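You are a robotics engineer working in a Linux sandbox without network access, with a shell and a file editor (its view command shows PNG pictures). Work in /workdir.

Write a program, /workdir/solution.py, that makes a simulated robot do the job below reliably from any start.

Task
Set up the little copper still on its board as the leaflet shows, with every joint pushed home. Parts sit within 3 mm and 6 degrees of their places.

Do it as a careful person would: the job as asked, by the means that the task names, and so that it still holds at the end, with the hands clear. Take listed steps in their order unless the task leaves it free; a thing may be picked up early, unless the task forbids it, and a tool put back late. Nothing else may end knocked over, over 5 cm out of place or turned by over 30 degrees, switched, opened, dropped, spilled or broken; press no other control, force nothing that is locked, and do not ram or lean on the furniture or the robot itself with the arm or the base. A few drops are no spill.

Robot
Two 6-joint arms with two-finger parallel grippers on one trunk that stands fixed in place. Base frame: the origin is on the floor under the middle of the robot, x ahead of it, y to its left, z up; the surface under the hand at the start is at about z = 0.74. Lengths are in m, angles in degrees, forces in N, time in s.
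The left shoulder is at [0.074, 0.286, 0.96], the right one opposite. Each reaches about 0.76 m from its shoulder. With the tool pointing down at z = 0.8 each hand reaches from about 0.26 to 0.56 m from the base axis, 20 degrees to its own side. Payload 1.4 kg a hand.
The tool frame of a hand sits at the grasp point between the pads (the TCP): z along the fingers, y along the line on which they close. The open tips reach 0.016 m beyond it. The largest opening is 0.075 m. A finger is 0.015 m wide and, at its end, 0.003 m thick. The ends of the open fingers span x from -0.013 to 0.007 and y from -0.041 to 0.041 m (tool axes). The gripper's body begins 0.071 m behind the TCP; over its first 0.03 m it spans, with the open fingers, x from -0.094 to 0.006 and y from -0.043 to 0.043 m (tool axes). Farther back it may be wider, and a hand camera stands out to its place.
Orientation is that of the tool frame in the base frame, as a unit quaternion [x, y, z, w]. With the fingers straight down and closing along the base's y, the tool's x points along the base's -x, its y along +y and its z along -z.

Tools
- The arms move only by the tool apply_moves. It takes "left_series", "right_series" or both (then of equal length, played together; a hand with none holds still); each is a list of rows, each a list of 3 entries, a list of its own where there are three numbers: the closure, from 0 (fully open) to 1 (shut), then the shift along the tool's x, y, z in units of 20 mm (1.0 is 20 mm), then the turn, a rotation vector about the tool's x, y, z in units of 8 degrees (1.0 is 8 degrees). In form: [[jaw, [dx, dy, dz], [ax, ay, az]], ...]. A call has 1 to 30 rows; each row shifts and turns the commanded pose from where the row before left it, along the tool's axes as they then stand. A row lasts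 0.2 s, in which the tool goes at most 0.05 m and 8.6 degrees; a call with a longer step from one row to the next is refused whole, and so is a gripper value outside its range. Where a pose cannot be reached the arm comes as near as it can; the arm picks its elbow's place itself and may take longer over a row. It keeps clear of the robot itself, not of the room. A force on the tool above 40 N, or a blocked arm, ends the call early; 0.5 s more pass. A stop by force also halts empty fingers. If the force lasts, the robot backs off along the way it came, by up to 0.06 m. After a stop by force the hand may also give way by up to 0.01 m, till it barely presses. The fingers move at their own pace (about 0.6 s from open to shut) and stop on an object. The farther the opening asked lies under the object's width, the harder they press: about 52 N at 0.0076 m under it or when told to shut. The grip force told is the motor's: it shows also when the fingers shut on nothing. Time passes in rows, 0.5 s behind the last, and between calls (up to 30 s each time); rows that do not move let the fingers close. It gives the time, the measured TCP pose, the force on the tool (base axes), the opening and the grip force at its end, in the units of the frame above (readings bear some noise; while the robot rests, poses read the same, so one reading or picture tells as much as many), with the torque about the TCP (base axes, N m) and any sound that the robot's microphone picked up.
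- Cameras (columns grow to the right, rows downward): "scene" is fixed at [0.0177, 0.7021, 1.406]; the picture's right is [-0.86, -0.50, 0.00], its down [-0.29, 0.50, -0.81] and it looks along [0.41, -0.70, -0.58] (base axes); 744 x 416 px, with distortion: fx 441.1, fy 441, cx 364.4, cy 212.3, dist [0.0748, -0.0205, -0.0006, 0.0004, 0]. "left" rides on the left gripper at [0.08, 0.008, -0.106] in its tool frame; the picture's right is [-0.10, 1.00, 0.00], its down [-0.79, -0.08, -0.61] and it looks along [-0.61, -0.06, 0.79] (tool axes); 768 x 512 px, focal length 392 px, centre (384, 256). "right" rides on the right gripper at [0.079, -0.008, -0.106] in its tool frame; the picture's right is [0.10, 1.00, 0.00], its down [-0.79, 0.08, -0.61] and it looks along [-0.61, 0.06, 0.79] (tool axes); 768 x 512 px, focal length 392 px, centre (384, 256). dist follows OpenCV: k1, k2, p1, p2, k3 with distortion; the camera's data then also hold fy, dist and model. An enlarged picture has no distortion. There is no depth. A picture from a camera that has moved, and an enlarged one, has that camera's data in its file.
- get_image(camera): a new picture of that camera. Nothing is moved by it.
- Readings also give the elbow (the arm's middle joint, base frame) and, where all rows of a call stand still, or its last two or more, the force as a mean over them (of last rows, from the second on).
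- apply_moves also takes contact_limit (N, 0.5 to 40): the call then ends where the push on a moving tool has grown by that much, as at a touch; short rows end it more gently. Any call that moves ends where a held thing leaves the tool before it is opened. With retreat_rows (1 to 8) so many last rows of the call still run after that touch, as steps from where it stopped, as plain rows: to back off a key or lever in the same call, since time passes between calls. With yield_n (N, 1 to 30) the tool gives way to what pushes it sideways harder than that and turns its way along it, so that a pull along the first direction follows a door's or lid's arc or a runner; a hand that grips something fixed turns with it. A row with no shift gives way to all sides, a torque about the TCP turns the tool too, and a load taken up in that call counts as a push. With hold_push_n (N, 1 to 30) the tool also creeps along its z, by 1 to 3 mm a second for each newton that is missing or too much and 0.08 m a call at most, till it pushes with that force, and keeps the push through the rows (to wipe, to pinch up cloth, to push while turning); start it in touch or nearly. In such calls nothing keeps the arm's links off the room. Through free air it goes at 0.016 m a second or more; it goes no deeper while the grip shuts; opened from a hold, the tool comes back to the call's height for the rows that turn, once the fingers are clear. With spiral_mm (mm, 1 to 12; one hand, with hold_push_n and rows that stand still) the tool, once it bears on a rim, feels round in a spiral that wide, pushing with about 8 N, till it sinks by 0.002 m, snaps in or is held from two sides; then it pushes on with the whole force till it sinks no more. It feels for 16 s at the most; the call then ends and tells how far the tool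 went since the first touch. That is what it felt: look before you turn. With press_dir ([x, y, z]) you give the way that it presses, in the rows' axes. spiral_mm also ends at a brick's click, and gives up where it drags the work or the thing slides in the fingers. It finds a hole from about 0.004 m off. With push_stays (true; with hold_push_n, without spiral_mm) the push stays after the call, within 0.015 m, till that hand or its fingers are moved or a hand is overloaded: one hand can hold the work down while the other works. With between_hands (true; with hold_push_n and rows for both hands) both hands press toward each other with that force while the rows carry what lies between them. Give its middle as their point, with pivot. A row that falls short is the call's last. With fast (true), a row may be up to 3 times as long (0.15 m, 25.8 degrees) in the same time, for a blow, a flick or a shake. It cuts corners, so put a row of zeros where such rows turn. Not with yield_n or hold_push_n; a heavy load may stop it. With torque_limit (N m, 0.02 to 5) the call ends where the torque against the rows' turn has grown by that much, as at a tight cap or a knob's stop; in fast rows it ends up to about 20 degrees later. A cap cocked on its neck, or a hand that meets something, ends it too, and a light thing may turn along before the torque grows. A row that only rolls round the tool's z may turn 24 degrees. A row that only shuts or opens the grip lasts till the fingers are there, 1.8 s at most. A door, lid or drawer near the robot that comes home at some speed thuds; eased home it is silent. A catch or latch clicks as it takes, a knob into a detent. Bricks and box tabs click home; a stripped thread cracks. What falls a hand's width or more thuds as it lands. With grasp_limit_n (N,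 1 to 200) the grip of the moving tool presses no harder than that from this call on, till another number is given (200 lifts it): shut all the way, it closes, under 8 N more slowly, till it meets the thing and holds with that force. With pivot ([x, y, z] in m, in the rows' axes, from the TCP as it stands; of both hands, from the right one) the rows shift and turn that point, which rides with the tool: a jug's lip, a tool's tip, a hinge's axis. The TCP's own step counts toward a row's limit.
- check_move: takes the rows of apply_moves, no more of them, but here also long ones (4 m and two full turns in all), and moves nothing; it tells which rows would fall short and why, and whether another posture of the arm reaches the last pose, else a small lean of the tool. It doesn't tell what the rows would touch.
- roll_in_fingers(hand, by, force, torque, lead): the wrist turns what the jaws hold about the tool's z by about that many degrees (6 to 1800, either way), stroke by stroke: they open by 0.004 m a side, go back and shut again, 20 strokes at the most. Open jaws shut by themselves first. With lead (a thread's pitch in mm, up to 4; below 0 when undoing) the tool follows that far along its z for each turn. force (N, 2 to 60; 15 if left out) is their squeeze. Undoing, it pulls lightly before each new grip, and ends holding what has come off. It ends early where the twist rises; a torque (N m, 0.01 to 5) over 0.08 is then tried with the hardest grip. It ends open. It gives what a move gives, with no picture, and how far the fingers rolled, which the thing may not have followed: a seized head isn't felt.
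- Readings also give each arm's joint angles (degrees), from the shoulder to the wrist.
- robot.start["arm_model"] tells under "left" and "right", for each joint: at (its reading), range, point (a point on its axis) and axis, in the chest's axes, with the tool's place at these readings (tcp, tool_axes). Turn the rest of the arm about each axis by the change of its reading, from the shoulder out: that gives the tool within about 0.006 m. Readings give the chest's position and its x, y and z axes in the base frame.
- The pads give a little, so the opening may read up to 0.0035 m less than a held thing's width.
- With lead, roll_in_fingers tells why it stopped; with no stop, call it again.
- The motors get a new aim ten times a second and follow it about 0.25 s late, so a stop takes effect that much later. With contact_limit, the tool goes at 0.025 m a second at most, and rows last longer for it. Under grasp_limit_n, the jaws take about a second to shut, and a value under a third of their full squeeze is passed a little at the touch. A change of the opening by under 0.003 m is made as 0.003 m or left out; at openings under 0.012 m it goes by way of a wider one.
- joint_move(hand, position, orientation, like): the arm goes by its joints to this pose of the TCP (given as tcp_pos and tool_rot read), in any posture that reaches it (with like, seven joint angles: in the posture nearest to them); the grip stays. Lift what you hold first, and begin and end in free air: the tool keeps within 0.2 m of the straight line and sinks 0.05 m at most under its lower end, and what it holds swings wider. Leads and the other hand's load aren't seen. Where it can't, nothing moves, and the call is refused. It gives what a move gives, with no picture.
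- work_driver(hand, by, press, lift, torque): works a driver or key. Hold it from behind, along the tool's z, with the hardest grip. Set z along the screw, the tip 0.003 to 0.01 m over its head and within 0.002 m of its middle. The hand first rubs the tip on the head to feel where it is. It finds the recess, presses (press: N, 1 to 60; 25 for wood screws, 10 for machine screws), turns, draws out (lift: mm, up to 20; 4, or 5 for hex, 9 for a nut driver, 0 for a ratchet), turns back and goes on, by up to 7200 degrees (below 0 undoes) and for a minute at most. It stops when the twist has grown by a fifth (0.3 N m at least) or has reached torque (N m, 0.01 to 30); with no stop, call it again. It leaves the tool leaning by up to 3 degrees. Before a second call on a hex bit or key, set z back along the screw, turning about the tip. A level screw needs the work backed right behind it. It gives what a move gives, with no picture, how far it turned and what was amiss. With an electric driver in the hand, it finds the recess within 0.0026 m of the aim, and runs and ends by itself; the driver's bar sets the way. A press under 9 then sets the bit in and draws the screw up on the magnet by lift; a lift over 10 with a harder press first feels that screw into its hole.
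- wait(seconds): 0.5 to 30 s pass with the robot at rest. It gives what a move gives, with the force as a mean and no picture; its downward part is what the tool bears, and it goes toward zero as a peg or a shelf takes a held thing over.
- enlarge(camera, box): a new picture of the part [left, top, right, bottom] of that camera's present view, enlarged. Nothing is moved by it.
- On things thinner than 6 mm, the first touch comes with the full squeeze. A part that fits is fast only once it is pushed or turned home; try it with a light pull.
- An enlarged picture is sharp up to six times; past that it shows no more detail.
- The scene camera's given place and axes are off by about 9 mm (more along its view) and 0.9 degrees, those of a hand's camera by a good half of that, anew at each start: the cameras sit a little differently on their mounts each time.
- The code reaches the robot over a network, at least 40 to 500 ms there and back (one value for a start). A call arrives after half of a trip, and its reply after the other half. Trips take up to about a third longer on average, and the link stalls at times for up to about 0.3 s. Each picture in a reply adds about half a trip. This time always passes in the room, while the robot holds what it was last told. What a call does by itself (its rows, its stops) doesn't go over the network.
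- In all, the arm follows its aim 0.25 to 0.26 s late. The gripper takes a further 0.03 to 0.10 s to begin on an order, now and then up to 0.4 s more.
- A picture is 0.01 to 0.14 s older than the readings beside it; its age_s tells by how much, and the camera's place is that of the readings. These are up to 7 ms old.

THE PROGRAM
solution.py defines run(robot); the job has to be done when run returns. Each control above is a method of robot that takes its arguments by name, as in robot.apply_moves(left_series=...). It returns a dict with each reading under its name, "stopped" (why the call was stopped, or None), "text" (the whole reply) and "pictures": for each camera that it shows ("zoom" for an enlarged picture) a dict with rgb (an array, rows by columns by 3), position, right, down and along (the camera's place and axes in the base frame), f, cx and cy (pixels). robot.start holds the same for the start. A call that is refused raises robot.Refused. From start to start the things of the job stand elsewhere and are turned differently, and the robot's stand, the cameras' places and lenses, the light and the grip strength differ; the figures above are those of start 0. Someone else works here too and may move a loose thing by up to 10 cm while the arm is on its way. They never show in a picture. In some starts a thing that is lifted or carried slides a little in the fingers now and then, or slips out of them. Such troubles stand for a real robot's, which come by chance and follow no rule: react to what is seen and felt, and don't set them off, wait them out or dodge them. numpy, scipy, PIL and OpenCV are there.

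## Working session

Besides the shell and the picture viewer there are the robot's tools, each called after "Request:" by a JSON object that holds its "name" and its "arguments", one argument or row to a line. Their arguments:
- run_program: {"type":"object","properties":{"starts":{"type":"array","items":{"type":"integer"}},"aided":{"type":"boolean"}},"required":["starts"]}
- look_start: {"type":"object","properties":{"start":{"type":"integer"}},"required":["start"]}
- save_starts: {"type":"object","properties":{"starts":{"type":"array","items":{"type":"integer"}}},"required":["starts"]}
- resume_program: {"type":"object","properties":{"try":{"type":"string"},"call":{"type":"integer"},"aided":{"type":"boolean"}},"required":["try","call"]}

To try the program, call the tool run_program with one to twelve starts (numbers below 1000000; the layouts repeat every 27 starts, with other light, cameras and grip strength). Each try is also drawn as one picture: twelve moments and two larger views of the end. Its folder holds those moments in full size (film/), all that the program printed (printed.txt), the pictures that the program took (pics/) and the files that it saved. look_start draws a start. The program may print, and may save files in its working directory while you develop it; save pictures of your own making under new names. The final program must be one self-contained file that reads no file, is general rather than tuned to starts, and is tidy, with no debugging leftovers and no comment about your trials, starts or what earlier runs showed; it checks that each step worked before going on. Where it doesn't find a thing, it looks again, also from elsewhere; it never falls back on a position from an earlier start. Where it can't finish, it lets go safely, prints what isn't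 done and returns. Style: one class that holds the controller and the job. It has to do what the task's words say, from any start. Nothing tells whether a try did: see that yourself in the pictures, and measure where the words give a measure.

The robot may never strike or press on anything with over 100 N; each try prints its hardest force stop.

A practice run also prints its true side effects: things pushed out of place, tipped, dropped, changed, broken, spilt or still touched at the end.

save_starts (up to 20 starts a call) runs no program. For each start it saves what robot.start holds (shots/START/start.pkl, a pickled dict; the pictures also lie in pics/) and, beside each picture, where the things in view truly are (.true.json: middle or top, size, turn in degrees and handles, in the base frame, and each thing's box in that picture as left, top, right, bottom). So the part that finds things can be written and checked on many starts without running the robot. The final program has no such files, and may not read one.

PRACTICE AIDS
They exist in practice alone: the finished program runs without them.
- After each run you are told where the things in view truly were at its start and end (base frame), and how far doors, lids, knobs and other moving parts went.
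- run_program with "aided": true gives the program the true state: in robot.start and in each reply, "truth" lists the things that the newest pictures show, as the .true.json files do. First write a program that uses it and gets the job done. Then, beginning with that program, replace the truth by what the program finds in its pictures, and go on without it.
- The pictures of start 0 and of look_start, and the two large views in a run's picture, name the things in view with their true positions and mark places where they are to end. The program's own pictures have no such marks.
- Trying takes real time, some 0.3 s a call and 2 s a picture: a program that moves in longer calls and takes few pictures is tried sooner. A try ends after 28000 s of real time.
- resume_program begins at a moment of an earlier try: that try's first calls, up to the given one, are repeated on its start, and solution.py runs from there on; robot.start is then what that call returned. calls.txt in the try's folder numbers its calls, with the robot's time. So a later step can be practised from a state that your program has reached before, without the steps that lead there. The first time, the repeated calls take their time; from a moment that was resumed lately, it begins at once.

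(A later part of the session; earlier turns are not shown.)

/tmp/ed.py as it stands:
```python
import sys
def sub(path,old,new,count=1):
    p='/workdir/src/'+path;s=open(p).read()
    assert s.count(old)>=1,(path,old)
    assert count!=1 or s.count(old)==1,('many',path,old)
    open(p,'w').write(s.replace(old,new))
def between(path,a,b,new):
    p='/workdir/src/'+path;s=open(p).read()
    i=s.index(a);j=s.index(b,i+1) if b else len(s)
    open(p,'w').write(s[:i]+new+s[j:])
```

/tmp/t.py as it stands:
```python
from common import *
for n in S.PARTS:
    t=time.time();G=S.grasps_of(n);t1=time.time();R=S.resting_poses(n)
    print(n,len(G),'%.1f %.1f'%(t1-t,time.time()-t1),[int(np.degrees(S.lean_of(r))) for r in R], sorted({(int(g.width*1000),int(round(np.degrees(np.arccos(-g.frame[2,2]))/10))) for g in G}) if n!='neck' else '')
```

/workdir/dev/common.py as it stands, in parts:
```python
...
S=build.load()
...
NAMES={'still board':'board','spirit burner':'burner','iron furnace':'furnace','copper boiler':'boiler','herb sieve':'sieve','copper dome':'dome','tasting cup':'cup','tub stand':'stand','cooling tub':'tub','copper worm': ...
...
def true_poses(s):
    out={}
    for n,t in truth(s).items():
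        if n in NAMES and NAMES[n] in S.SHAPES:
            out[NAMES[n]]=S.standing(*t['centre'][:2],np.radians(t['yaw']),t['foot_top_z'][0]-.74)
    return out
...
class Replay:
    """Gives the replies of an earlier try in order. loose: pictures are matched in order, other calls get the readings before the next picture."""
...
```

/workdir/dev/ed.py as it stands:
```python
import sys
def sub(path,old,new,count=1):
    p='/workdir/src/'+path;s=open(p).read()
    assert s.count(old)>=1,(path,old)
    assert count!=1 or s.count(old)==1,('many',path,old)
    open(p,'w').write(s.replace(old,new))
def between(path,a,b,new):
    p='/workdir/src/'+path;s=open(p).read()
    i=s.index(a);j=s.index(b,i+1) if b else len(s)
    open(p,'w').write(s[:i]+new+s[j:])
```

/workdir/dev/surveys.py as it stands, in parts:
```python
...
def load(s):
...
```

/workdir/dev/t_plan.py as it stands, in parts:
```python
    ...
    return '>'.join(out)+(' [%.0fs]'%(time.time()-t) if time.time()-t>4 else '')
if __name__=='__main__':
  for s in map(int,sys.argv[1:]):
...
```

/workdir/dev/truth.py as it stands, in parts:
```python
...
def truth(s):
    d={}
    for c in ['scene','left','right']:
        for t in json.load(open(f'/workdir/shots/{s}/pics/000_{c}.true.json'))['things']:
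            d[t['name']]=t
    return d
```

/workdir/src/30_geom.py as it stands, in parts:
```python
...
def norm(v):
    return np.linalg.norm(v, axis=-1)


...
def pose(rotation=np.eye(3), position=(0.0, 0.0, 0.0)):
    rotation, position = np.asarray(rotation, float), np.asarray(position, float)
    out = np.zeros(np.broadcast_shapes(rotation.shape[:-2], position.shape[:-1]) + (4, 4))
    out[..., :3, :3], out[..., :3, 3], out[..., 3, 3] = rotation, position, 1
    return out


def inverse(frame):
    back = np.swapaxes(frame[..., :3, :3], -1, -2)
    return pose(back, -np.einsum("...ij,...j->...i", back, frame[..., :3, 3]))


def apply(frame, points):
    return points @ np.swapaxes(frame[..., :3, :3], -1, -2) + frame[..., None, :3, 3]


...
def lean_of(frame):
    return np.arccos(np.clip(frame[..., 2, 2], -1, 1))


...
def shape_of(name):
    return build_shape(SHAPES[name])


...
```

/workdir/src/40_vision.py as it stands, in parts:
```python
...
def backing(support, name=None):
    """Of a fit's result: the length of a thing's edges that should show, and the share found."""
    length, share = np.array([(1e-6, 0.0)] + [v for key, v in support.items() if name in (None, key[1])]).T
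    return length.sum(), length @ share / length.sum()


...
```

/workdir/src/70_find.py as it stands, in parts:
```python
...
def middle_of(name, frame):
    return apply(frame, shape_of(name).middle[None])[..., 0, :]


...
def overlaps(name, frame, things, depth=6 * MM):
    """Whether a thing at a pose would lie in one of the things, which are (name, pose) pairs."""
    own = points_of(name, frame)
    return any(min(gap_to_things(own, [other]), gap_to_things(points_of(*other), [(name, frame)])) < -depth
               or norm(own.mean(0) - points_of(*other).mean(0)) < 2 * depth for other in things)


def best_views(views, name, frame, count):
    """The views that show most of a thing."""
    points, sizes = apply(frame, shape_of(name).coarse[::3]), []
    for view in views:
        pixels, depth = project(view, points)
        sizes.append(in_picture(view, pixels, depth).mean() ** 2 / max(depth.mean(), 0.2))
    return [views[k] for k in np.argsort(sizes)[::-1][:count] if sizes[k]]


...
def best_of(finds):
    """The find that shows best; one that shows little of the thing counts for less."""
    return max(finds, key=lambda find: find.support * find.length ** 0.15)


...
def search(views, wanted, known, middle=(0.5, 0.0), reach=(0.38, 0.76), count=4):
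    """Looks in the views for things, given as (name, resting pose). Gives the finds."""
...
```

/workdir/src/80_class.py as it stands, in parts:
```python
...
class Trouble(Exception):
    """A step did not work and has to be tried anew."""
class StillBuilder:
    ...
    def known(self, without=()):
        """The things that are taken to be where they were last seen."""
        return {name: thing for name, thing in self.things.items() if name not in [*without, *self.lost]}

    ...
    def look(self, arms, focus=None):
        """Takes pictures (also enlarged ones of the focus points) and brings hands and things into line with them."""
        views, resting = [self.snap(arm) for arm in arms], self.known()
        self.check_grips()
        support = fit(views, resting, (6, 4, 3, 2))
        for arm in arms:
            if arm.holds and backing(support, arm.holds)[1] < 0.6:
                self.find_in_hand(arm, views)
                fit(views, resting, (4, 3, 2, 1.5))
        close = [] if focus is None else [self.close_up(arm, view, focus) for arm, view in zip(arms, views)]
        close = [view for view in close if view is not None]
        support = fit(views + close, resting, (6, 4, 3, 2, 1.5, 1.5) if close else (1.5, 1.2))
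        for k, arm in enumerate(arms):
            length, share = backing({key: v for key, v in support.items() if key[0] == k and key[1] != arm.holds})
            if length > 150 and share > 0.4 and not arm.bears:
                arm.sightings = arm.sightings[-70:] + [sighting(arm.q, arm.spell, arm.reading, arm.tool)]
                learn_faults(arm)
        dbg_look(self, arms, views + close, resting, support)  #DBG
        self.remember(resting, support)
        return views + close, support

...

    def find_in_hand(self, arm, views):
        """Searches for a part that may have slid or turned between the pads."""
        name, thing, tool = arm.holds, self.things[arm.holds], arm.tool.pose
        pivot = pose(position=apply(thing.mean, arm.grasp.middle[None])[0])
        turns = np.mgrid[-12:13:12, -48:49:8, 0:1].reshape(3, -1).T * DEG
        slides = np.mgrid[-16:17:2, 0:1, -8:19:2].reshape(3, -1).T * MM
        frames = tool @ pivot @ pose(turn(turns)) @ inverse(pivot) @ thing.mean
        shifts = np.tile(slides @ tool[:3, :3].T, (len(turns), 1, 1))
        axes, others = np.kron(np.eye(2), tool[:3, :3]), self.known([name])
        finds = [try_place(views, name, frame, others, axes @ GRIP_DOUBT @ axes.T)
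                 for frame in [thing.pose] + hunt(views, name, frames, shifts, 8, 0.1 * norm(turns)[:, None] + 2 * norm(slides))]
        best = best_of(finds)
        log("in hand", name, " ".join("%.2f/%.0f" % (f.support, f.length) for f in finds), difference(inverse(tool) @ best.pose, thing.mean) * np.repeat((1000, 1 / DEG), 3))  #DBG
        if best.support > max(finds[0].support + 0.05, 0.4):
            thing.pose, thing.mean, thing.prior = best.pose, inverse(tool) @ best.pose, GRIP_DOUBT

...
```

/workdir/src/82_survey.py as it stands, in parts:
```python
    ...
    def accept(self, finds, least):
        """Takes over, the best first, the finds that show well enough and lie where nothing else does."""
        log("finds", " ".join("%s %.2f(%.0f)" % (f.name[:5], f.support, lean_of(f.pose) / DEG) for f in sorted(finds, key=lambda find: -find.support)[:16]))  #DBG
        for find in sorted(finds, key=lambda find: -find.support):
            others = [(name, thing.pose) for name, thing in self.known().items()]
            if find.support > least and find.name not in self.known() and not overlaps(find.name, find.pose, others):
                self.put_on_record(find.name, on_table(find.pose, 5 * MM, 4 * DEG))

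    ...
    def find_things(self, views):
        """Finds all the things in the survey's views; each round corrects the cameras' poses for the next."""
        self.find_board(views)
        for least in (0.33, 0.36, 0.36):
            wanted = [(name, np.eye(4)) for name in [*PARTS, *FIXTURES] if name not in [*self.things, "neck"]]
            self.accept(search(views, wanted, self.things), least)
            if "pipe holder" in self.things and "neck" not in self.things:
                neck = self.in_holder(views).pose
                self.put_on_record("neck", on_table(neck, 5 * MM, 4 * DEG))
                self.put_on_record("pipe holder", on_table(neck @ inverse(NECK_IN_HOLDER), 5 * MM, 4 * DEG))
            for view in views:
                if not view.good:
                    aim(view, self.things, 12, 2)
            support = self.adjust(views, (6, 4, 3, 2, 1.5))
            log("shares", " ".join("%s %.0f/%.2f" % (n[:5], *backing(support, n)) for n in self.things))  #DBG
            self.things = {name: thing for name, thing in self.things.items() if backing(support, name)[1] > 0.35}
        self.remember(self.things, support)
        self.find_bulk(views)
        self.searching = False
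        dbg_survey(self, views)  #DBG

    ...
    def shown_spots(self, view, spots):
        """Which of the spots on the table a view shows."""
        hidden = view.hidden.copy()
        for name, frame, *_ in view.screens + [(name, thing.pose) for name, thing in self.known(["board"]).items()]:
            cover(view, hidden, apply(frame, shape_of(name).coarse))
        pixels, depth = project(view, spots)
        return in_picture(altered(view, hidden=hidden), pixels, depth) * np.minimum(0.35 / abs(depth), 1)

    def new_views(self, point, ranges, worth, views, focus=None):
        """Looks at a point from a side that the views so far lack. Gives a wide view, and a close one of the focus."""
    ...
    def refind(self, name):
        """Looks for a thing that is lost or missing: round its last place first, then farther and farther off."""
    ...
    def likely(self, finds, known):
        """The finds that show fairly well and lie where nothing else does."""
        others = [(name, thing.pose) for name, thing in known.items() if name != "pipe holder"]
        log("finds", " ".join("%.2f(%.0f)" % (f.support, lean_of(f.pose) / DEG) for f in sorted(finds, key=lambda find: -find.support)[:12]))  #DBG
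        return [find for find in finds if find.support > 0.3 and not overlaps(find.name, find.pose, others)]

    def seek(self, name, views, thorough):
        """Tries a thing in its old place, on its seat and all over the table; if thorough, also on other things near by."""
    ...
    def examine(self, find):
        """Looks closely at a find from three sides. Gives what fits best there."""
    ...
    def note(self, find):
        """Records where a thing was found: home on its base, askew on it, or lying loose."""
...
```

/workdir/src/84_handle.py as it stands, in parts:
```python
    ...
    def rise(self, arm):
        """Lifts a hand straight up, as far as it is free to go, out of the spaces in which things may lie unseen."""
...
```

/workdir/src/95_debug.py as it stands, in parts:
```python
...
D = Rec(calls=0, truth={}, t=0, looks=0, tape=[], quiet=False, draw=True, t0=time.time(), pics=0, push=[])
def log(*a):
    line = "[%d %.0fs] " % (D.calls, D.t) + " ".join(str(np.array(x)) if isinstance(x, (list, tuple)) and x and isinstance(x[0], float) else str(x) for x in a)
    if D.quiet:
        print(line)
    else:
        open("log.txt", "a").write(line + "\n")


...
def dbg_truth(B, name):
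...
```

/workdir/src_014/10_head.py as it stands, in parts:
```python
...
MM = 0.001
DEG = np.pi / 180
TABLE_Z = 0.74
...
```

```bash
cd /workdir/dev; cat > /tmp/e1.py <<'EOF'
from ed import *
between('82_survey.py','    def refind(','    def likely(','''    def refind(self, name):
        """Finds a thing that is lost or missing; meanwhile the hands keep high, since it may lie anywhere."""
        self.searching = True
        try:
            for arm in self.arms.values():
                self.rise(arm)
            finds = [find for find in self.look_round(name) if find.support > 0.4]
        finally:
            self.searching = False
        if not finds:
            raise Trouble(f"the {name} is nowhere to be seen")
        self.note(best_of(finds))
        log("REFOUND", name, self.things[name].pose[:3, 3] * 1000, "lean %.0f" % (lean_of(self.things[name].pose) / DEG), dbg_truth(self, name))  #DBG

    def look_round(self, name):
        """Looks for a thing round its last place first, then farther and farther off. Gives the finds examined."""
        spots = np.array([(x, y, TABLE_Z + 0.01) for x in np.arange(0.17, 0.8, 0.03) for y in np.arange(-0.66, 0.67, 0.03)])
        hope, views, examined = np.full(len(spots), 0.015), [], []
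        if name in self.things:
            hope += np.exp(-np.square(norm((spots - self.things[name].pose[:3, 3])[:, :2]) / 0.11))
        for count in range(1, 17):
            point = spots[(np.exp(-np.square(norm(spots[:, None] - spots) / 0.08)) @ hope).argmax()]
            new = self.new_views(point, (0.26, 0.5), lambda view: self.shown_spots(view, spots) @ hope / hope.sum(), views)
            hope *= 1 - 0.55 * (self.shown_spots(new[0], spots) if new else norm(spots - point) < 0.1)
            views += new
            if len(views) > 2 and (count < 6 or count % 2 == 0):
                tried = [(find.name, find.pose) for find in examined]
                finds = [find for find in self.seek(name, views, count < 6) if not overlaps(name, find.pose, tried, 2 * MM)]
                examined += [self.examine(best_of(finds))] if finds else []
                if examined and examined[-1].support > 0.52:
                    break
        return examined

''')
between('95_debug.py','def dbg_found','def dbg_height','')
EOF
python3 /tmp/e1.py; cat t.py; cat surveys.py; cat dump_looks.py; ls ../runs | tr '\n' ' '
```

```text
from surveys import *
for s in map(int,sys.argv[1:]):
    B,views,T=load(s);S.D.draw=False;t=time.time();print('== start',s)
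    B.find_things(views);print('%.1f s'%(time.time()-t))
    A=T['board']@S.inverse(B.things['board'].pose)
    print('  ERR',' '.join('%s %.1f'%(n[:5],S.norm((A@b.pose)[:2,3]-T[n][:2,3])*1000)+('/%.0f'%(S.wrap(S.yaw_of(A@b.pose)-S.yaw_of(T[n]))/S.DEG) if n in S.SYMMETRY else '') for n,b in B.things.items() if n in T),'MISSING',[n for n in [*S.PARTS,*S.FIXTURES] if n not in B.things])
    np.set_printoptions(precision=3)
    print('  true bulk',[((S.inverse(A)@M)[:2,3],round(S.yaw_of(S.inverse(A)@M)/S.DEG)) for n,M in T.items() if 'bottle' in n or n=='leaflet'])
    pickle.dump((B.bulk,B.things,B.arms),open('/tmp/found%d.pkl'%s,'wb')) if 0 else 0
"""Survey views from tapes, with the truth at the end of the survey."""
from common import *
RUNS={s:'013_start%d/'%s for s in (1,2,3,4,6,8,11,12,13,16,17,19)}
RUNS.update({0:'012_start0/',7:'012_start7/',15:'012_start15/',9:'011_start9/'})
def load(s):
    S.D.quiet=True;keep=S.log;S.log=lambda *a:None;S.D.truth={}
    B=S.StillBuilder(Replay(RUNS[s],loose=True))
    B.follow=lambda arm,q:B.call('wait');B.park=lambda arm:B.call('wait')
    views=B.survey();S.log=keep
    del B.follow,B.park
    T={n:S.standing(*t['centre'][:2],t['yaw']*S.DEG,t['foot_top_z'][0]-.74) for n,t in S.D.truth.items()}
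    return B,views,T
"""Replays runs with the code that made them, and saves the state before each look."""
import sys,copy;sys.path.insert(0,'/workdir/dev')
from common import *
for run in sys.argv[1:]:
    out={};S.D.looks=0;S.D.truth={};S.D.calls=0
    orig=S.StillBuilder.look
    def look(B,arms,focus=None):
        out[S.D.looks+1]=pickle.dumps(({k:v for k,v in vars(B).items() if k!='robot'},[a.hand for a in arms],focus,B.robot.k))
        return orig(B,arms,focus)
    S.StillBuilder.look=look;keep=S.log;S.log=lambda *a:None
    replay(run)
    S.StillBuilder.look=orig
    pickle.dump(out,open(f'/workdir/runs/{run}/looks.pkl','wb'));print(run,len(out),flush=True)
002_start1 003_start0 004_start0 005_start0 005_start11 005_start16 005_start5 006_start0 007_start9 008_start9 009_start15 009_start5 009_start9 010_start9 011_start9 012_start0 012_start15 012_start7 013_start1 013_start11 013_start12 013_start13 013_start16 013_start17 013_start19 013_start2 013_start3 013_start4 013_start6 013_start8 014_start0 014_start12 014_start17 014_start2 014_start7 014_start8 
```

```bash
cd /workdir/dev; sed -i 's/^    pickle.dump((B.bulk.*$/    P=S.inverse(A);print("  true platform",P[:2,3]*1000,S.yaw_of(P)\/S.DEG)/' t.py; (OMP_NUM_THREADS=1 timeout 560 python3 t.py 1 2 3 4 6 8 11 12 > /tmp/p1.txt 2>&1 &); OMP_NUM_THREADS=1 timeout 560 python3 t.py 13 16 17 19 0 7 15 9 > /tmp/p2.txt 2>&1; sleep 10; cat /tmp/p1.txt /tmp/p2.txt | grep -E "==|ERR|platform|Error|File" | cut -c1-220
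```

```text
== start 1
[50 87s] platform [4. 0.] -1.0
  ERR board 0.0/0 burne 2.0 pipe  1.8/-0 furna 3.2 block 2.8/90 stand 3.7/180 cup 2.3 therm 3.5 dome 4.6 tub 1.9 worm 1.9 neck 1.0/-0 boile 3.5 sieve 5.5 MISSING []
  true platform [1.689 1.634] -0.7477970595667381
== start 2
[100 86s] platform [0. 0.] 0.5
  ERR board 0.0/0 stand 1.7/-179 pipe  3.2/0 boile 0.9 sieve 3.3 tub 1.9 dome 2.4 furna 2.2 block 4.1/90 cup 4.6 burne 3.8 worm 5.3 therm 3.6 neck 4.4/0 MISSING []
  true platform [-0.575 -2.364] 0.2769121224447548
== start 3
[150 97s] platform [-2.  0.] -1.0
  ERR board 0.0/0 dome 1.1 burne 0.6 worm 3.3 boile 1.2 furna 0.5 stand 1.3/-0 block 2.5/-180 cup 1.4 sieve 2.1 tub 1.6 pipe  2.3/-0 therm 2.1 neck 1.6/-0 MISSING []
  true platform [-1.166  4.66 ] -1.1336119699456542
== start 4
[200 91s] platform [-6.  0.] -2.0
  ERR board 0.0/0 stand 1.5/180 furna 0.9 boile 1.6 worm 0.6 dome 1.2 burne 0.8 sieve 2.2 pipe  1.1/0 tub 1.2 cup 0.7 block 1.6/90 therm 1.9 neck 1.1/-0 MISSING []
  true platform [-4.918 10.224] -1.8435781686234063
== start 6
[250 88s] platform [0. 0.] 0.5
  ERR board 0.0/0 pipe  2.1/-0 tub 1.2 dome 1.8 boile 1.0 block 2.3/90 stand 0.8/-179 furna 0.3 sieve 1.5 worm 2.1 burne 1.2 cup 261.3 neck 1.9/-0 therm 2.9 MISSING []
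  true platform [-0.496 -1.502] 0.3186118389998638
== start 8
[300 87s] platform [4. 0.] 0.0
  ERR board 0.0/0 block 2.4/90 pipe  2.5/-0 stand 1.6/0 therm 1.5 furna 1.3 sieve 2.9 boile 3.1 cup 2.7 dome 1.7 worm 2.2 tub 3.0 burne 2.3 neck 2.6/-0 MISSING []
  true platform [2.435 1.483] -0.041241513850704646
== start 11
[350 91s] platform [-4.  0.] 0.0
  ERR board 0.0/0 stand 1.3/-179 burne 1.3 therm 2.3 boile 2.4 furna 3.0 worm 3.5 block 2.9/-180 pipe  3.0/0 tub 2.6 sieve 2.5 cup 3.6 neck 2.9/-0 dome 1.6 MISSING []
  true platform [-3.157 -0.004] -0.16878313218981134
== start 12
[400 93s] platform [4. 0.] -1.5
  ERR board 0.0/0 therm 0.7 stand 1.5/0 tub 1.0 boile 2.2 worm 1.0 pipe  1.7/0 furna 1.5 block 1.8/180 dome 2.1 sieve 1.7 cup 1.7 neck 1.1/0 burne 2.3 MISSING []
  true platform [4.964 8.853] -1.2505519208343365
== start 13
[50 95s] platform [-4.  0.] 0.5
  ERR board 0.0/0 stand 1.8/-0 burne 1.9 boile 2.8 sieve 6.0 furna 2.9 worm 2.4 dome 4.0 block 3.8/90 therm 1.9 tub 5.2 pipe  3.0/-1 cup 3.6 neck 2.1/-1 MISSING []
  true platform [-4.248 -7.126] 0.833821670678289
== start 16
[100 87s] platform [0. 0.] -0.5
  ERR board 0.0/0 dome 1.7 worm 1.5 stand 1.3/180 pipe  1.9/1 burne 1.7 cup 1.9 boile 3.5 furna 3.8 tub 2.8 sieve 4.1 block 2.9/90 neck 3.1/0 therm 1.6 MISSING []
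  true platform [2.004 6.21 ] -0.7402975749738012
== start 17
[150 89s] platform [2. 0.] -1.0
  ERR board 0.0/0 block 3.5/90 pipe  2.9/-0 stand 3.0/0 worm 4.0 dome 1.2 tub 2.8 boile 2.1 furna 1.8 burne 0.8 sieve 1.4 cup 1.6 therm 3.3 neck 3.6/-0 MISSING []
  true platform [ 1.189 10.338] -1.348524746231856
== start 19
[200 104s] platform [8. 0.] 0.0
  ERR board 0.0/0 stand 0.9/180 pipe  1.3/0 therm 0.3 furna 2.2 boile 1.9 burne 2.7 worm 0.8 tub 1.1 dome 2.4 sieve 0.8 cup 1.1 block 1.2/90 neck 1.3/0 MISSING []
  true platform [ 8.527 -4.632] 0.03484533849801023
== start 0
[250 87s] platform [-2.  0.] 0.0
  ERR board 0.0/0 block 2.7/90 dome 1.9 boile 0.8 tub 1.5 pipe  1.9/-0 furna 1.2 therm 2.6 stand 1.5/-1 sieve 2.8 worm 1.5 cup 2.5 burne 1.0 neck 1.3/-1 MISSING []
  true platform [-1.078  1.176] -0.04011716587735571
== start 7
[300 87s] platform [0. 0.] 1.5
  ERR board 0.0/0 boile 1.0 stand 0.9/-1 pipe  2.4/-0 dome 1.6 furna 0.5 cup 2.9 sieve 3.4 block 2.3/90 burne 1.3 worm 2.0 neck 1.6/-0 tub 1.2 therm 2.5 MISSING []
  true platform [  2.118 -11.641] 1.6394427979257749
== start 15
[350 84s] platform [2. 0.] 0.5
  ERR board 0.0/0 stand 1.4/-180 pipe  0.7/-0 sieve 2.0 block 1.6/90 furna 1.1 boile 1.5 therm 1.3 tub 0.3 worm 1.2 dome 2.5 burne 1.7 cup 1.0 neck 1.1/-0 MISSING []
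  true platform [ 2.034 -3.245] 0.4586508112390842
== start 9
[400 96s] platform [6. 0.] 1.0
  ERR board 0.0/0 pipe  2.5/1 furna 0.8 burne 1.0 worm 2.7 boile 2.2 sieve 1.6 dome 0.7 tub 1.5 block 3.0/90 stand 4.2/0 cup 3.3 therm 2.7 neck 2.4/1 MISSING []
  true platform [ 6.282 -3.805] 0.6337933655627798
```

```bash
cd /workdir/dev; sed -n '/== start 6/,/== start 8/p' /tmp/p1.txt | cut -c1-330; python3 - <<'EOF'
from surveys import *
B,views,T=load(6)
for n,t in S.D.truth.items(): print(n,np.round(t['centre'],3),t['call'],t['tilt'])
print(true_poses(6)['cup'][:3,3])
EOF
```

```text
== start 6
[250 88s] finds pipe  0.73(0) tub 0.60(0) dome 0.59(0) boile 0.59(0) block 0.59(0) pipe  0.59(0) stand 0.53(0) furna 0.53(0) sieve 0.53(0) worm 0.52(0) block 0.51(0) burne 0.50(0) cup 0.42(0) cup 0.35(0) therm 0.35(0) cup 0.27(0)
[250 88s] shares board 15063/0.87 pipe  3779/0.94 tub 5202/0.76 dome 2059/0.78 boile 6242/0.77 block 1246/0.89 stand 5134/0.91 furna 5783/0.79 sieve 1373/0.72 worm 1818/0.72 burne 2016/0.82 cup 223/0.59 therm 852/0.28 neck 3386/0.73
[250 88s] finds therm 0.50(0) therm 0.20(0) therm 0.19(0) therm 0.12(0)
[250 88s] shares board 15068/0.87 pipe  3779/0.94 tub 5186/0.76 dome 2065/0.78 boile 6200/0.77 block 1245/0.89 stand 5145/0.90 furna 5789/0.78 sieve 1814/0.71 worm 1809/0.72 burne 2016/0.82 cup 225/0.65 neck 3388/0.73 therm 1307/0.59
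[250 88s] finds 
[250 88s] shares board 15071/0.87 pipe  3779/0.94 tub 5187/0.76 dome 2068/0.78 boile 6233/0.77 block 1245/0.89 stand 5146/0.90 furna 5789/0.78 sieve 1821/0.68 worm 1818/0.72 burne 2016/0.81 cup 187/0.74 neck 3392/0.73 therm 1307/0.59
[250 88s] platform [0. 0.] 0.5
[250 88s] bulk leaflet 0.52 [0.796 0.192] -96
[250 88s] bulk bottles 0.40 [ 0.832 -0.456] 0
[250 88s] missing [] lost set()
14.9 s
  ERR board 0.0/0 pipe  2.1/-0 tub 1.2 dome 1.8 boile 1.0 block 2.3/90 stand 0.8/-179 furna 0.3 sieve 1.5 worm 2.1 burne 1.2 cup 261.3 neck 1.9/-0 therm 2.9 MISSING []
  true bulk [(array([0.798, 0.192]), -96), (array([ 0.846, -0.366]), -90), (array([ 0.831, -0.456]), -75)]
  true platform [-0.496 -1.502] 0.3186118389998638
== start 8
board [0.4  0.16 0.75] 50 0
burner [0.51 0.47 0.76] 50 0
furnace [0.34 0.34 0.77] 50 0
boiler [0.53 0.33 0.78] 50 0
sieve [0.61 0.52 0.76] 50 0
dome [0.48 0.59 0.77] 50 0
cup [ 0.51 -0.36  0.76] 50 0
stand [0.61 0.07 0.77] 50 0
tub [ 0.55 -0.06  0.78] 50 0
worm [ 0.32 -0.17  0.78] 50 0
neck [ 0.49 -0.18  0.78] 50 0
thermometer [ 0.74 -0.07  0.75] 50 0
leaflet [0.8  0.19 0.87] 21 0
pipe holder [ 0.49 -0.18  0.76] 50 0
block [ 0.38 -0.28  0.75] 50 0
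white cachaca bottle [ 0.84 -0.37  0.88] 46 0
aged cachaca bottle [ 0.83 -0.46  0.88] 48 0
[ 0.51 -0.36  0.74]
```

```bash
cd /workdir/dev; cat /tmp/p1.txt /tmp/p2.txt | grep -B1 platform | grep shares | python3 -c "
import sys,re,collections
d=collections.defaultdict(list)
for l in sys.stdin:
    for n,a,b in re.findall(r'([a-z]+) +(\d+)/([\d.]+)',l): d[n].append((int(a),float(b)))
for n,v in d.items(): print(n,sorted(x[0] for x in v)[:4],sorted(x[1] for x in v)[:4])
"
```

```text
board [14487, 14757, 14758, 15071] [0.79, 0.81, 0.81, 0.82]
burne [965, 1296, 1452, 1750] [0.75, 0.75, 0.76, 0.76]
pipe [2209, 2339, 2425, 2862] [0.89, 0.89, 0.9, 0.91]
furna [5401, 5679, 5789, 6104] [0.72, 0.73, 0.73, 0.74]
block [606, 987, 1020, 1041] [0.8, 0.83, 0.85, 0.85]
stand [2417, 3226, 3431, 3829] [0.86, 0.89, 0.89, 0.9]
cup [187, 1594, 1842, 2055] [0.59, 0.6, 0.63, 0.63]
therm [507, 604, 671, 703] [0.56, 0.59, 0.59, 0.61]
dome [2068, 2454, 2504, 2598] [0.69, 0.7, 0.71, 0.73]
tub [2715, 4264, 5182, 5187] [0.72, 0.73, 0.74, 0.74]
worm [593, 912, 924, 1233] [0.6, 0.61, 0.62, 0.64]
neck [1708, 2267, 2274, 2340] [0.55, 0.56, 0.56, 0.59]
boile [5488, 5624, 5919, 5934] [0.71, 0.73, 0.73, 0.74]
sieve [1235, 1505, 1659, 1681] [0.62, 0.66, 0.67, 0.67]
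```

```bash
cd /workdir/dev; cat > /tmp/e1.py <<'EOF'
from ed import *
sub('82_survey.py','''            self.things = {name: thing for name, thing in self.things.items() if backing(support, name)[1] > 0.35}
''','''            self.things = {name: thing for name, thing in self.things.items() if all(np.greater(backing(support, name), (300, 0.35)))}
''')
sub('82_survey.py','''            if find.support > least and find.name not in self.known() and not overlaps(find.name, find.pose, others):
''','''            if find.support > least and find.name not in self.known() and not overlaps(find.name, find.pose, others) \\
                    and not any(encloses(*other, middle_of(find.name, find.pose)) for other in others):
''')
sub('70_find.py','def best_views(','''def encloses(name, frame, point):
    """Whether a point lies well within a thing's bounds."""
    shape = shape_of(name)
    return bool(np.all(abs(apply(inverse(frame), point[None])[0] - shape.middle) < np.multiply((0.35, 0.35, 0.5), shape.high - shape.low)))


def best_views(''')
EOF
python3 /tmp/e1.py; python3 t.py 6 | grep -E "finds|ERR" | cut -c1-250
cat > t_hand.py <<'EOF'
"""Replays single looks of run 014 with the present code."""
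from common import *
S.D.quiet=True;S.D.draw=False
def relook(run,k,show=None):
    state,hands,focus,at=pickle.loads(pickle.load(open(f'/workdir/runs/{run}/looks.pkl','rb'))[k])
    R=Replay(run);B=S.StillBuilder(R);vars(B).update(state);B.searching=False;R.k=at;R.loose=True
    S.D.draw=bool(show);S.D.looks=k-1
    for t in R.tape[:at]:
        for x in t[2].get('truth') or []: S.D.truth[S.NAMES.get(x['name'],x['name'])]=dict(x,call=0)
    return B,B.look([B.arms[h] for h in hands],focus)
if __name__=='__main__':
    for k in sys.argv[2:]:
        t=time.time()
        try: relook(sys.argv[1],int(k))
        except (S.Trouble,End) as e: print('end',repr(e))
        print('%.1fs'%(time.time()-t))
EOF
for s in 0 7 8 17; do echo == $s; grep -n -E "TROUBLE|in hand" ../runs/014_start$s/log.txt | cut -c1-200 | head -12; done
```

```text
[50 88s] finds pipe  0.73(0) tub 0.60(0) dome 0.59(0) boile 0.59(0) block 0.59(0) pipe  0.59(0) stand 0.53(0) furna 0.53(0) sieve 0.53(0) worm 0.52(0) block 0.51(0) burne 0.50(0) cup 0.42(0) cup 0.35(0) therm 0.35(0) cup 0.27(0)
[50 88s] finds therm 0.50(0) therm 0.19(0) therm 0.12(0) therm 0.12(0)
[50 88s] finds 
  ERR board 0.0/-0 pipe  2.1/-0 tub 1.1 dome 1.8 boile 1.0 block 2.2/90 stand 0.8/-179 furna 0.3 sieve 1.5 worm 2.1 burne 1.2 cup 2.6 neck 1.9/-0 therm 2.8 MISSING []
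== 0
104:[192 284s] TROUBLE advance no free way for the left hand
134:[242 358s] TROUBLE advance the fingers met something on their way to the furnace
243:[413 570s] TROUBLE advance the worm is not where it was
300:[503 698s] TROUBLE advance the sieve has slid in the fingers
== 7
16:[53 113s] TROUBLE advance the cup is not where it was
150:[266 392s] TROUBLE advance the furnace has slid in the fingers
157:[278 413s] TROUBLE advance the furnace has slid in the fingers
169:[298 435s] TROUBLE advance the furnace has slid in the fingers
176:[310 450s] TROUBLE advance the furnace has slid in the fingers
183:[322 467s] TROUBLE advance the furnace has slid in the fingers
190:[333 482s] TROUBLE advance the furnace has slid in the fingers
193:[334 487s] TROUBLE advance the furnace slipped out of the right hand
245:[385 584s] TROUBLE advance the furnace is nowhere to be seen
297:[434 672s] TROUBLE advance the furnace is nowhere to be seen
349:[483 758s] TROUBLE advance the furnace is nowhere to be seen
401:[534 841s] TROUBLE advance the furnace is nowhere to be seen
== 8
197:[336 458s] TROUBLE advance the tub has slid in the fingers
270:[453 611s] TROUBLE advance the worm has slid in the fingers
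294:[494 658s] TROUBLE advance the worm does not sit as it should
297:[503 676s] TROUBLE advance the left hand did not get to its place
349:[554 762s] TROUBLE advance the worm is nowhere to be seen
371:[574 800s] TROUBLE advance the left arm met something on its way
458:[686 960s] TROUBLE advance the fingers did not close on the dome as they should
462:[690 968s] TROUBLE advance the dome is not where it was
487:[722 1024s] TROUBLE advance the right hand did not get to its place
495:[734 1043s] TROUBLE advance the dome has slid in the fingers
564:[820 1202s] TROUBLE advance no free way for the right hand
565:[822 1205s] TROUBLE advance no free way for the right hand
== 17
62:[120 201s] TROUBLE advance the burner slipped out of the right hand
278:[459 649s] TROUBLE advance the worm has slid in the fingers
418:[682 956s] TROUBLE advance the dome slipped out of the left hand
```

```bash
cd /workdir/dev; sed -n '128,194p' ../runs/014_start7/log.txt | grep -v surprise | cut -c1-250
```

```text
[231 338s] seen off [-1.29 -0.84  0.48] [0.15 0.18 0.03]
[237 342s] look 28 ['left', 'right'] boar:3103/0.89 stan:5379/0.87 pipe:206/0.91 furn:2254/0.81 bloc:54/0.76 cup:1235/0.82 burn:371/0.65 ther:92/0.84 neck:120/0.70 tub:327/0.76 worm:133/0.61
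[237 342s] on seat stand len 5378 0.86@-0.3 0.86@-0.3 0.86@-0.3 0.33@11.1 [-0.06 -0.74 -0.31] [-0.02 -0.38 -0.13]
[237 342s] released off [-0.06 -0.74 -0.31] [-0.02 -0.38 -0.13] TRUE(237) stand rel [65.28 -0.31] z [18. 82.] tilt 0 yaw 85.0 est [65.74 -0.23] lean 0.4
[237 342s] ===== furnace (resume at call 237)
[237 342s] plan furnace right seat cost 0.45 legs 1 its 245 grasp [ 0.  47.5 47. ] w 7 tilt 20 q [24. 41. 91. 26. 89. -1.] -> [ 54.  33. 100.  25.  89.  -2.] goal [0.35 0.02 0.76] lean 0
[242 360s] look 29 ['right'] boar:453/0.90 dome:508/0.73 furn:1369/0.79 tub:41/0.00
[247 366s] look 30 ['right'] boar:312/0.88 dome:525/0.66 furn:1405/0.80
[253 373s] gripped furnace width 7.5 of 7.0 [-1.01 -0.32 -0.79 -1.5  -0.34 -4.59]
[255 375s] look 31 ['right'] boar:443/0.84 stan:67/0.91 dome:517/0.68 furn:1098/0.22 tub:53/0.56
[255 375s]       grip change [-0.62 -0.18  0.53] [0.8  0.67 0.14] sd [0.46 0.34 0.68] [0.54 0.34 2.47] TRUE(255) furnace rel [ 98.24 162.18] z [ 0. 70.] tilt 8 yaw 79.0 est [ 94.87 178.49] lean 28.2
[255 375s] plan furnace right seat cost 0.77 legs 1 its 7 grasp [ 0.  47.5 47. ] w 7 tilt 19 q [24. 38. 88. 33. 89. -1.] -> [ 58.  48.  73.  65.  96. -38.] goal [0.35 0.02 0.76] lean 0
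[266 392s] look 32 ['left', 'right'] boar:4122/0.86 boil:1421/0.85 stan:1682/0.80 pipe:331/0.72 dome:851/0.60 furn:4447/0.27 bloc:69/0.78 cup:305/0.80 burn:1368/0.75 ther:107/0.01 neck:270/0.75 tub:981/0.79 worm:138/0.60
[266 392s]       grip change [ 1.22  5.57 -3.56] [-4.58  1.16  1.35] sd [0.14 0.19 0.2 ] [0.7  0.25 2.36] TRUE(266) furnace rel [-44.01  -1.84] z [ 44. 145.] tilt 27 yaw 151.0 est [-43.6    0.55] lean 26.3
[266 392s] line up furnace h 58 miss [-3.79 31.6   9.18] [24.5   2.88  0.04]
[266 392s] TROUBLE advance the furnace has slid in the fingers
[268 398s] plan furnace right seat cost 0.04 legs 1 its 1 grasp [ 0.  47.5 47. ] w 7 tilt 12 q [ 60.  47.  58.  79. 100. -18.] -> [54. 35. 89. 39. 92.  8.] goal [0.35 0.02 0.76] lean 0
[278 413s] look 33 ['left', 'right'] boar:5240/0.81 boil:1933/0.79 stan:1521/0.72 pipe:420/0.95 dome:806/0.64 furn:4842/0.17 bloc:49/0.67 cup:138/0.93 siev:277/0.68 burn:645/0.73 neck:232/0.85 tub:353/0.65 worm:235/0.57
[278 413s]       grip change [ 0.8   1.71 -3.18] [-1.57 -0.04  0.66] sd [0.19 0.18 0.23] [0.86 0.17 2.34] TRUE(278) furnace rel [-67.74  -5.93] z [ 67. 144.] tilt 11 yaw 101.0 est [-72.45   4.93] lean 5.6
[278 413s] line up furnace h 58 miss [-5.45 -6.11  9.48] [ 3.65 -3.79 -0.13]
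[278 413s] TROUBLE advance the furnace has slid in the fingers
[279 416s] plan furnace right seat cost 0.33 legs 1 its 4 grasp [ 0.  47.5 47. ] w 7 tilt 16 q [ 51.  28.  88.  50.  81. -24.] -> [ 51.  23. 107.  30.  82. -24.] goal [0.35 0.02 0.76] lean 0
[289 426s] look 34 ['left', 'right'] boar:5450/0.75 boil:1260/0.78 stan:1046/0.59 pipe:484/0.89 dome:1333/0.76 furn:5139/0.14 bloc:181/0.91 siev:200/0.50 burn:926/0.76 neck:668/0.66
[289 426s]       grip change [ 1.32 -0.23 -1.09] [-0.13  0.27  0.46] sd [0.14 0.14 0.2 ] [0.84 0.11 2.26] TRUE(289) furnace rel [-51.45  -8.52] z [ 76. 152.] tilt 12 yaw 132.0 est [-62.65  -0.32] lean 0.4
[289 426s] line up furnace h 58 miss [ 0.37  0.61 -0.52] [ 0.01  0.14 -0.07]
[298 435s] look 35 ['left', 'right'] boar:3169/0.72 boil:1014/0.87 stan:687/0.63 pipe:160/0.97 dome:1627/0.79 furn:5287/0.17 bloc:72/0.65 siev:205/0.67 burn:1105/0.64 neck:114/1.00 tub:401/0.58 worm:91/0.56
[298 435s]       grip change [ 2.04  0.51 -1.94] [ 0.18  1.75 -0.11] sd [0.13 0.16 0.19] [0.73 0.11 2.39] TRUE(298) furnace rel [-51.45  -8.52] z [ 28. 104.] tilt 12 yaw 131.0 est [-59.52  -1.88] lean 2.9
[298 435s] line up furnace h 10 miss [0.54 1.63 1.29] [-4.61  1.12  0.1 ]
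[298 435s] TROUBLE advance the furnace has slid in the fingers
[299 438s] plan furnace right seat cost 0.22 legs 1 its 2 grasp [ 0.  47.5 47. ] w 7 tilt 17 q [53. 33. 82. 49. 99. 46.] -> [ 54.  42.  76.  51. 101.  47.] goal [0.35 0.02 0.76] lean 0
[310 450s] look 36 ['left', 'right'] boar:5479/0.72 boil:2122/0.79 stan:2551/0.67 pipe:208/0.93 dome:857/0.80 furn:4930/0.15 cup:244/0.81 burn:1015/0.65 neck:130/0.75 tub:785/0.49 worm:356/0.64
[310 450s]       grip change [-1.37  0.02  1.03] [-1.32 -0.28  0.47] sd [0.19 0.19 0.24] [0.84 0.14 2.35] TRUE(310) furnace rel [-68.21 -11.99] z [ 75. 154.] tilt 11 yaw 61.0 est [-65.73  12.63] lean 5.1
[310 450s] line up furnace h 58 miss [-8.72 -0.32  5.08] [ 0.53 -5.24 -0.05]
[310 450s] TROUBLE advance the furnace has slid in the fingers
[311 453s] plan furnace right seat cost 0.46 legs 1 its 3 grasp [ 0.  47.5 47. ] w 7 tilt 21 q [ 42.  26.  88.  60.  69. -62.] -> [ 43.  25. 102.  45.  71. -72.] goal [0.35 0.02 0.76] lean 0
[322 467s] look 37 ['left', 'right'] boar:5524/0.66 boil:2329/0.70 stan:1057/0.89 pipe:625/0.92 dome:573/0.84 furn:4912/0.13 bloc:95/0.56 siev:33/0.49 burn:638/0.47 neck:629/0.83 tub:959/0.13 worm:271/0.11
[322 467s]       grip change [-1.11  0.13  1.26] [-0.02  0.2   0.  ] sd [0.3  0.18 0.31] [0.68 0.19 2.41] TRUE(322) furnace rel [-41.45   3.4 ] z [ 75. 157.] tilt 15 yaw 173.0 est [-79.42  -9.65] lean 4.7
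[322 467s] line up furnace h 58 miss [  8.85 -15.78   8.25] [-4.45 -2.28 -0.1 ]
[322 467s] TROUBLE advance the furnace has slid in the fingers
[322 467s] plan furnace right seat cost 1.04 legs 1 its 4 grasp [ 0.  47.5 47. ] w 7 tilt 16 q [55. 24. 88. 49. 91. 20.] -> [ 55.  47.  62.  66. 104.  78.] goal [0.35 0.02 0.76] lean 0
[333 482s] look 38 ['left', 'right'] boar:6628/0.68 boil:2231/0.84 stan:3089/0.56 pipe:331/0.56 dome:965/0.75 furn:5009/0.14 cup:367/0.49 burn:733/0.76 neck:241/0.49
[333 482s]       grip change [-0.87 -0.6   1.14] [ 1.53 -0.12 -0.38] sd [0.25 0.24 0.28] [0.66 0.21 2.42] TRUE(333) furnace rel [-85.75 -29.59] z [ 84. 169.] tilt 15 yaw 32.0 est [-64.64   5.33] lean 1.4
[333 482s] line up furnace h 58 miss [-4.13  0.1   4.06] [-0.32 -0.01  0.07]
[333 482s] TROUBLE advance the furnace has slid in the fingers
[333 482s] plan furnace right seat cost 0.83 legs 1 its 2 grasp [ 0.  47.5 47. ] w 7 tilt 15 q [55. 22. 90. 52. 92.  8.] -> [57. 30. 91. 45. 97. 30.] goal [0.35 0.02 0.76] lean 0
[334 487s]    call apply_moves {} stopped: stopped in row 12 (right hand): the held thing left the tool; the commanded pose is now the measured one | 
[334 487s] TROUBLE advance the furnace slipped out of the right hand
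[338 494s] look 39 ['right'] boar:1697/0.54 boil:835/0.73 stan:191/1.00 siev:229/0.73 burn:343/0.50
```

```bash
cd /workdir/dev; python3 t_hand.py 014_start7 31 32 2>&1 | grep -v surprise | cut -c1-260; for s in 0 8 17; do grep -B1 -A3 -E "^\[[0-9]+ [0-9]+s\] look" ../runs/014_start$s/log.txt | python3 -c "
import sys,re
last=None
for l in sys.stdin:
    if ' look ' in l: last=l
    m=re.search(r'grip change.*TRUE\(\d+\) (\w+)',l)
    if m:
        r=re.search(m[1][:4]+r':(\d+)/([\d.]+)',last)
        if r and float(r[2])<0.5: print($s,re.search(r'look \d+',last)[0],m[1],r[1],r[2],end='; ')
"; done
```

```text
[1 0s] in hand furnace 0.11/1157 0.50/1289 0.29/1302 0.78/1285 0.79/1292 0.38/1312 0.30/1319 0.35/939 0.79/1298 [-0.15  7.14 22.22 -6.94 -3.15  2.31]
[1 0s] look 31 ['right'] boar:443/0.84 stan:67/0.91 dome:517/0.68 furn:1301/0.79 tub:53/0.56
[1 0s]       grip change [-0.01  0.16 -0.13] [-0.13 -0.05  0.07] sd [0.12 0.12 0.2 ] [0.73 0.34 2.38] TRUE(1) furnace rel [ 98.24 162.18] z [ 0. 70.] tilt 8 yaw 79.0 est [ 99.43 161.8 ] lean 7.9
0.7s
[3 0s] in hand furnace 0.15/1791 0.74/1954 0.38/1853 0.69/1984 0.78/1935 0.20/2016 0.74/1944 0.74/1984 0.70/1951 [ 30.35   9.97   9.5  -10.25  25.38   0.39]
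[5 0s] look 32 ['left', 'right'] boar:3942/0.90 boil:1422/0.80 stan:1690/0.78 pipe:331/0.72 dome:852/0.60 furn:4152/0.79 bloc:69/0.78 cup:310/0.80 burn:1293/0.78 ther:107/0.01 neck:270/0.74 tub:982/0.80 worm:138/0.59
[5 0s]       grip change [ 0.02  0.02 -0.13] [-0.04 -0.12 -0.21] sd [0.07 0.07 0.11] [0.66 0.45 2.38] TRUE(5) furnace rel [-44.01  -1.84] z [ 44. 145.] tilt 27 yaw 151.0 est [-44.28  -1.62] lean 26.9
1.9s
8 look 38 tub 1089 0.43; 8 look 53 worm 377 0.42; 8 look 54 worm 2135 0.34; 8 look 55 worm 2124 0.32; 8 look 56 worm 1762 0.37; 8 look 57 worm 1792 0.34; 8 look 113 dome 1055 0.26; 8 look 114 dome 777 0.21; 8 look 115 dome 3375 0.19; 8 look 116 dome 798 0.20; 8 look 137 dome 1321 0.27; 8 look 138 dome 1389 0.43; 17 look 59 worm 1782 0.20; 17 look 60 worm 542 0.20; 
```

```bash
cd /workdir/dev; (python3 t_hand.py 014_start8 38 53 54 55 113 137;  python3 t_hand.py 014_start17 59 60) 2>&1 | grep -v surprise | sed -E 's/look ([0-9]+) .*(tub|worm|dome):/look \1 .. \2:/; s/sd \[.*TRUE/TRUE/' | cut -c1-220
```

```text
[1 0s] in hand tub 0.45/1035 0.82/1082 0.82/1102 0.33/1075 0.53/1123 0.62/1119 0.38/1043 0.27/1055 0.61/1075 [ 2.89 -1.33 -2.18 -2.18 -3.07  0.59]
[1 0s] look 38 .. tub:1088/0.82
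[1 0s]       grip change [ 0.   -0.06 -0.03] [ 0.02  0.   -0.04] TRUE(1) tub rel [-382.89  342.65] z [ 25. 106.] tilt 2 yaw -99.0 est [-384.45  341.69] lean 2.6
0.8s
[2 0s] in hand worm 0.67/370 0.61/343 0.48/330 0.36/371 0.55/272 0.47/333 0.41/366 0.45/257 0.56/346 [-0.9  -1.01  2.72 -1.57  0.74 -0.71]
[2 0s] look 53 .. worm:389/0.36
[2 0s]       grip change [-0.66 -0.16  1.11] [-1.19  0.55 -0.54] TRUE(2) worm rel [ 40.06 471.08] z [ 31. 115.] tilt 1 yaw -83.0 est [ 36.21 471.32] lean 1.2
0.7s
[4 0s] in hand worm 0.30/752 0.39/750 0.35/741 0.31/788 0.31/782 0.27/828 0.29/802 0.30/825 0.35/844 [-16.33  -0.44   9.88  -1.15  -7.77  -0.6 ]
[6 0s] look 54 .. worm:2227/0.26
[6 0s]       grip change [-0.44 -0.26 -0.83] [-0.16 -1.33 -0.73] TRUE(6) worm rel [59.14 -2.77] z [194. 277.] tilt 2 yaw 118.0 est [63.34  0.1 ] lean 1.7
2.0s
[8 0s] in hand worm 0.30/693 0.30/730 0.30/721 0.30/799 0.29/818 0.35/702 0.35/808 0.31/695 0.30/829 [  5.4   13.41  -8.69 -12.67   1.24  -0.28]
[10 0s] look 55 .. worm:2124/0.32
[10 0s]       grip change [-0.55 -0.75 -0.48] [ 0.28 -0.48  0.17] TRUE(10) worm rel [71.06 -1.04] z [209. 295.] tilt 4 yaw -112.0 est [64.02  0.81] lean 1.1
1.9s
[11 0s] in hand dome 0.41/1065 0.39/880 0.33/1017 0.31/983 0.33/1075 0.29/1019 0.84/1040 0.25/1069 0.31/1044 [-2.15 -3.11  0.84 -2.21  0.29  2.18]
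[11 0s] look 113 .. dome:1067/0.86
[11 0s]       grip change [ 0.04 -0.08 -0.06] [ 0.05 -0.01 -0.02] TRUE(11) dome rel [-260.61   21.94] z [32. 97.] tilt 3 yaw -133.0 est [-260.68   21.09] lean 3.1
0.6s
[12 0s] in hand dome 0.44/1273 0.36/1474 0.26/1333 0.46/1385 0.28/1374 0.39/1492 0.43/1383 0.27/1235 0.47/1258 [ -0.5   -3.62  -1.16 -11.87   2.12   0.8 ]
[12 0s] look 137 .. dome:1276/0.41 boil:52/0.82 neck:251/0.89
[12 0s]       grip change [ 0.02 -1.69 -0.9 ] [0.78 0.16 2.82] TRUE(12) dome rel [-90.41 191.57] z [ 11. 105.] tilt 122 yaw 7.0 est [-93.28 194.27] lean 128.7
0.9s
[2 0s] in hand worm 0.65/341 0.61/341 0.30/520 0.23/487 0.28/525 0.29/511 0.28/518 0.30/496 0.23/533 [ 3.71 -0.11  2.23  0.09  1.37 -0.05]
[4 0s] look 59 .. tub:3624/0.83 neck:271/0.84
[4 0s]       grip change [0.08 0.02 0.14] [ 0.05 -0.22 -0.02] TRUE(4) worm rel [66.29 -0.36] z [ 95. 177.] tilt 0 yaw -154.0 est [66.01 -0.79] lean 0.2
1.8s
[5 0s] in hand worm 0.26/460 0.76/494 0.76/494 0.24/575 0.30/530 0.26/615 0.43/478 0.25/611 0.27/528 [38.7   0.24 -4.83 -0.14 40.09  0.03]
[5 0s] look 60 .. dome:47/0.89 siev:291/0.80
[5 0s]       grip change [ 0.    0.   -0.03] [-0.   -0.04  0.  ] TRUE(5) worm rel [-174.34  147.44] z [ 24. 122.] tilt 39 yaw -166.0 est [-175.55  147.65] lean 39.9
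0.8s
```

```bash
cd /workdir/dev; cat > /tmp/e1.py <<'EOF'
from ed import *
sub('80_class.py','''                self.find_in_hand(arm, views)
''','''                self.find_in_hand(arm, views, backing(support, arm.holds)[1])
''')
sub('80_class.py','''    def find_in_hand(self, arm, views):
        """Searches for a part that may have slid or turned between the pads."""''','''    def find_in_hand(self, arm, views, share):
        """Searches for a part that may have slid or turned between the pads: for a pose that shows a better share."""''')
sub('80_class.py','max(finds[0].support + 0.05, 0.4)','max(share + 0.05, 0.4)')
EOF
python3 /tmp/e1.py; mkdir -p /tmp/w; cd /tmp/w; PYTHONPATH=/workdir/dev python3 - <<'EOF' 2>&1 | grep -v surprise | cut -c1-220
from t_hand import *
relook('014_start8',53,True);relook('014_start8',54,True)
EOF
ls; sed -n '/===== worm/,/look 54/p' /workdir/runs/014_start8/log.txt | cut -c1-240
```

```text
Traceback (most recent call last):
  File "<stdin>", line 1, in <module>
  File "/workdir/dev/t_hand.py", line 2, in <module>
    from common import *
  File "/workdir/dev/common.py", line 2, in <module>
    import numpy as np,cv2
ModuleNotFoundError: No module named 'cv2'
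[428 561s] ===== worm (resume at call 428)
[428 561s] plan worm right seat cost 3.04 legs 1 its 415 grasp [ 0.  0. 75.] w 21 tilt 25 q [-31.  22. 126.  55.  93.  -8.] -> [ 74.  31.  88.  58. 114. -95.] goal [0.27 0.07 0.83] lean 0
[433 578s] look 51 ['right'] pipe:58/0.98 bloc:298/0.89 worm:392/0.78
[433 578s]       right surprise [ 0.53 -0.46  0.54] [-0.01 -0.08 -0.15] F [-1.5  1.5  0.4] w 37.0
[435 580s] look 52 ['right'] pipe:33/1.00 bloc:231/0.92 worm:447/0.81
[435 580s]       right surprise [-0.06 -0.14  0.24] [ 0.01 -0.    0.02] F [ 0.1 -1.1 -0.1] w 37.0
[439 585s] gripped worm width 20.4 of 21.0 [ 0.33 -0.09 -0.8  -1.16  2.13 -2.38]
[441 587s] look 53 ['right'] pipe:92/0.99 bloc:183/0.79 worm:377/0.42
[441 587s]       right surprise [ 0.18 -0.41  0.29] [-0.05 -0.02 -0.04] F [-0.7 -0.7 -2.1] w 20.4
[441 587s]       grip change [ 0.99 -0.1   1.05] [-0.1   1.37 -0.05] sd [0.9  0.83 1.39] [1.17 0.54 2.3 ] TRUE(441) worm rel [ 40.06 471.08] z [ 31. 115.] tilt 1 yaw -83.0 est [ 31.8  471.18] lean 0.5
[441 587s] plan worm right seat cost 1.63 legs 1 its 6 grasp [ 0.  0. 75.] w 21 tilt 24 q [-35.  18. 122.  63.  91.  -2.] -> [  73.   24.   93.   55.  112. -107.] goal [0.27 0.07 0.83] lean 0
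[453 611s] look 54 ['left', 'right'] boar:1078/0.85 stan:176/0.84 pipe:577/0.91 ther:152/0.76 furn:573/0.61 dome:44/0.35 boil:1696/0.65 tub:2249/0.82 bloc:340/0.79 neck:737/0.74 worm:2135/0.34
```

View /tmp/w/look054.jpg

```text
The path /tmp/w/look054.jpg does not exist. Please provide a valid path.
```

```bash
cd /workdir/dev; cat > t_show.py <<'EOF'
from t_hand import *
os.chdir('/tmp/w')
for k in sys.argv[2:]: relook(sys.argv[1],int(k),True)
EOF
python3 t_show.py 014_start8 53 54 2>&1 | grep -v surprise | cut -c1-220; ls /tmp/w
```

```text
[1 0s] in hand worm 0.67/370 0.61/343 0.48/330 0.36/371 0.55/272 0.47/333 0.41/366 0.45/257 0.56/346 [-0.9  -1.01  2.72 -1.57  0.74 -0.71]
[1 0s] look 53 ['right'] pipe:92/0.99 bloc:183/0.79 worm:374/0.68
[1 0s]       grip change [-0.18  0.    0.27] [ 0.01 -0.    0.  ] sd [0.72 0.62 1.11] [1.11 0.38 2.29] TRUE(1) worm rel [ 40.06 471.08] z [ 31. 115.] tilt 1 yaw -83.0 est [ 36.65 472.4 ] lean 1.6
[3 0s] in hand worm 0.30/752 0.39/750 0.35/741 0.31/788 0.31/782 0.27/828 0.29/802 0.30/825 0.35/844 [-16.33  -0.44   9.88  -1.15  -7.77  -0.6 ]
[5 0s] look 54 ['left', 'right'] boar:1078/0.86 stan:176/0.84 pipe:577/0.91 ther:152/0.76 furn:577/0.62 dome:43/0.33 boil:1702/0.66 tub:2528/0.83 bloc:340/0.80 neck:765/0.74 worm:2227/0.26
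[5 0s]       grip change [-0.44 -0.26 -0.83] [-0.16 -1.33 -0.73] sd [0.29 0.48 0.34] [1.11 0.21 2.26] TRUE(5) worm rel [59.14 -2.77] z [194. 277.] tilt 2 yaw 118.0 est [63.34  0.1 ] lean 1.7
look053.jpg
look054.jpg
```

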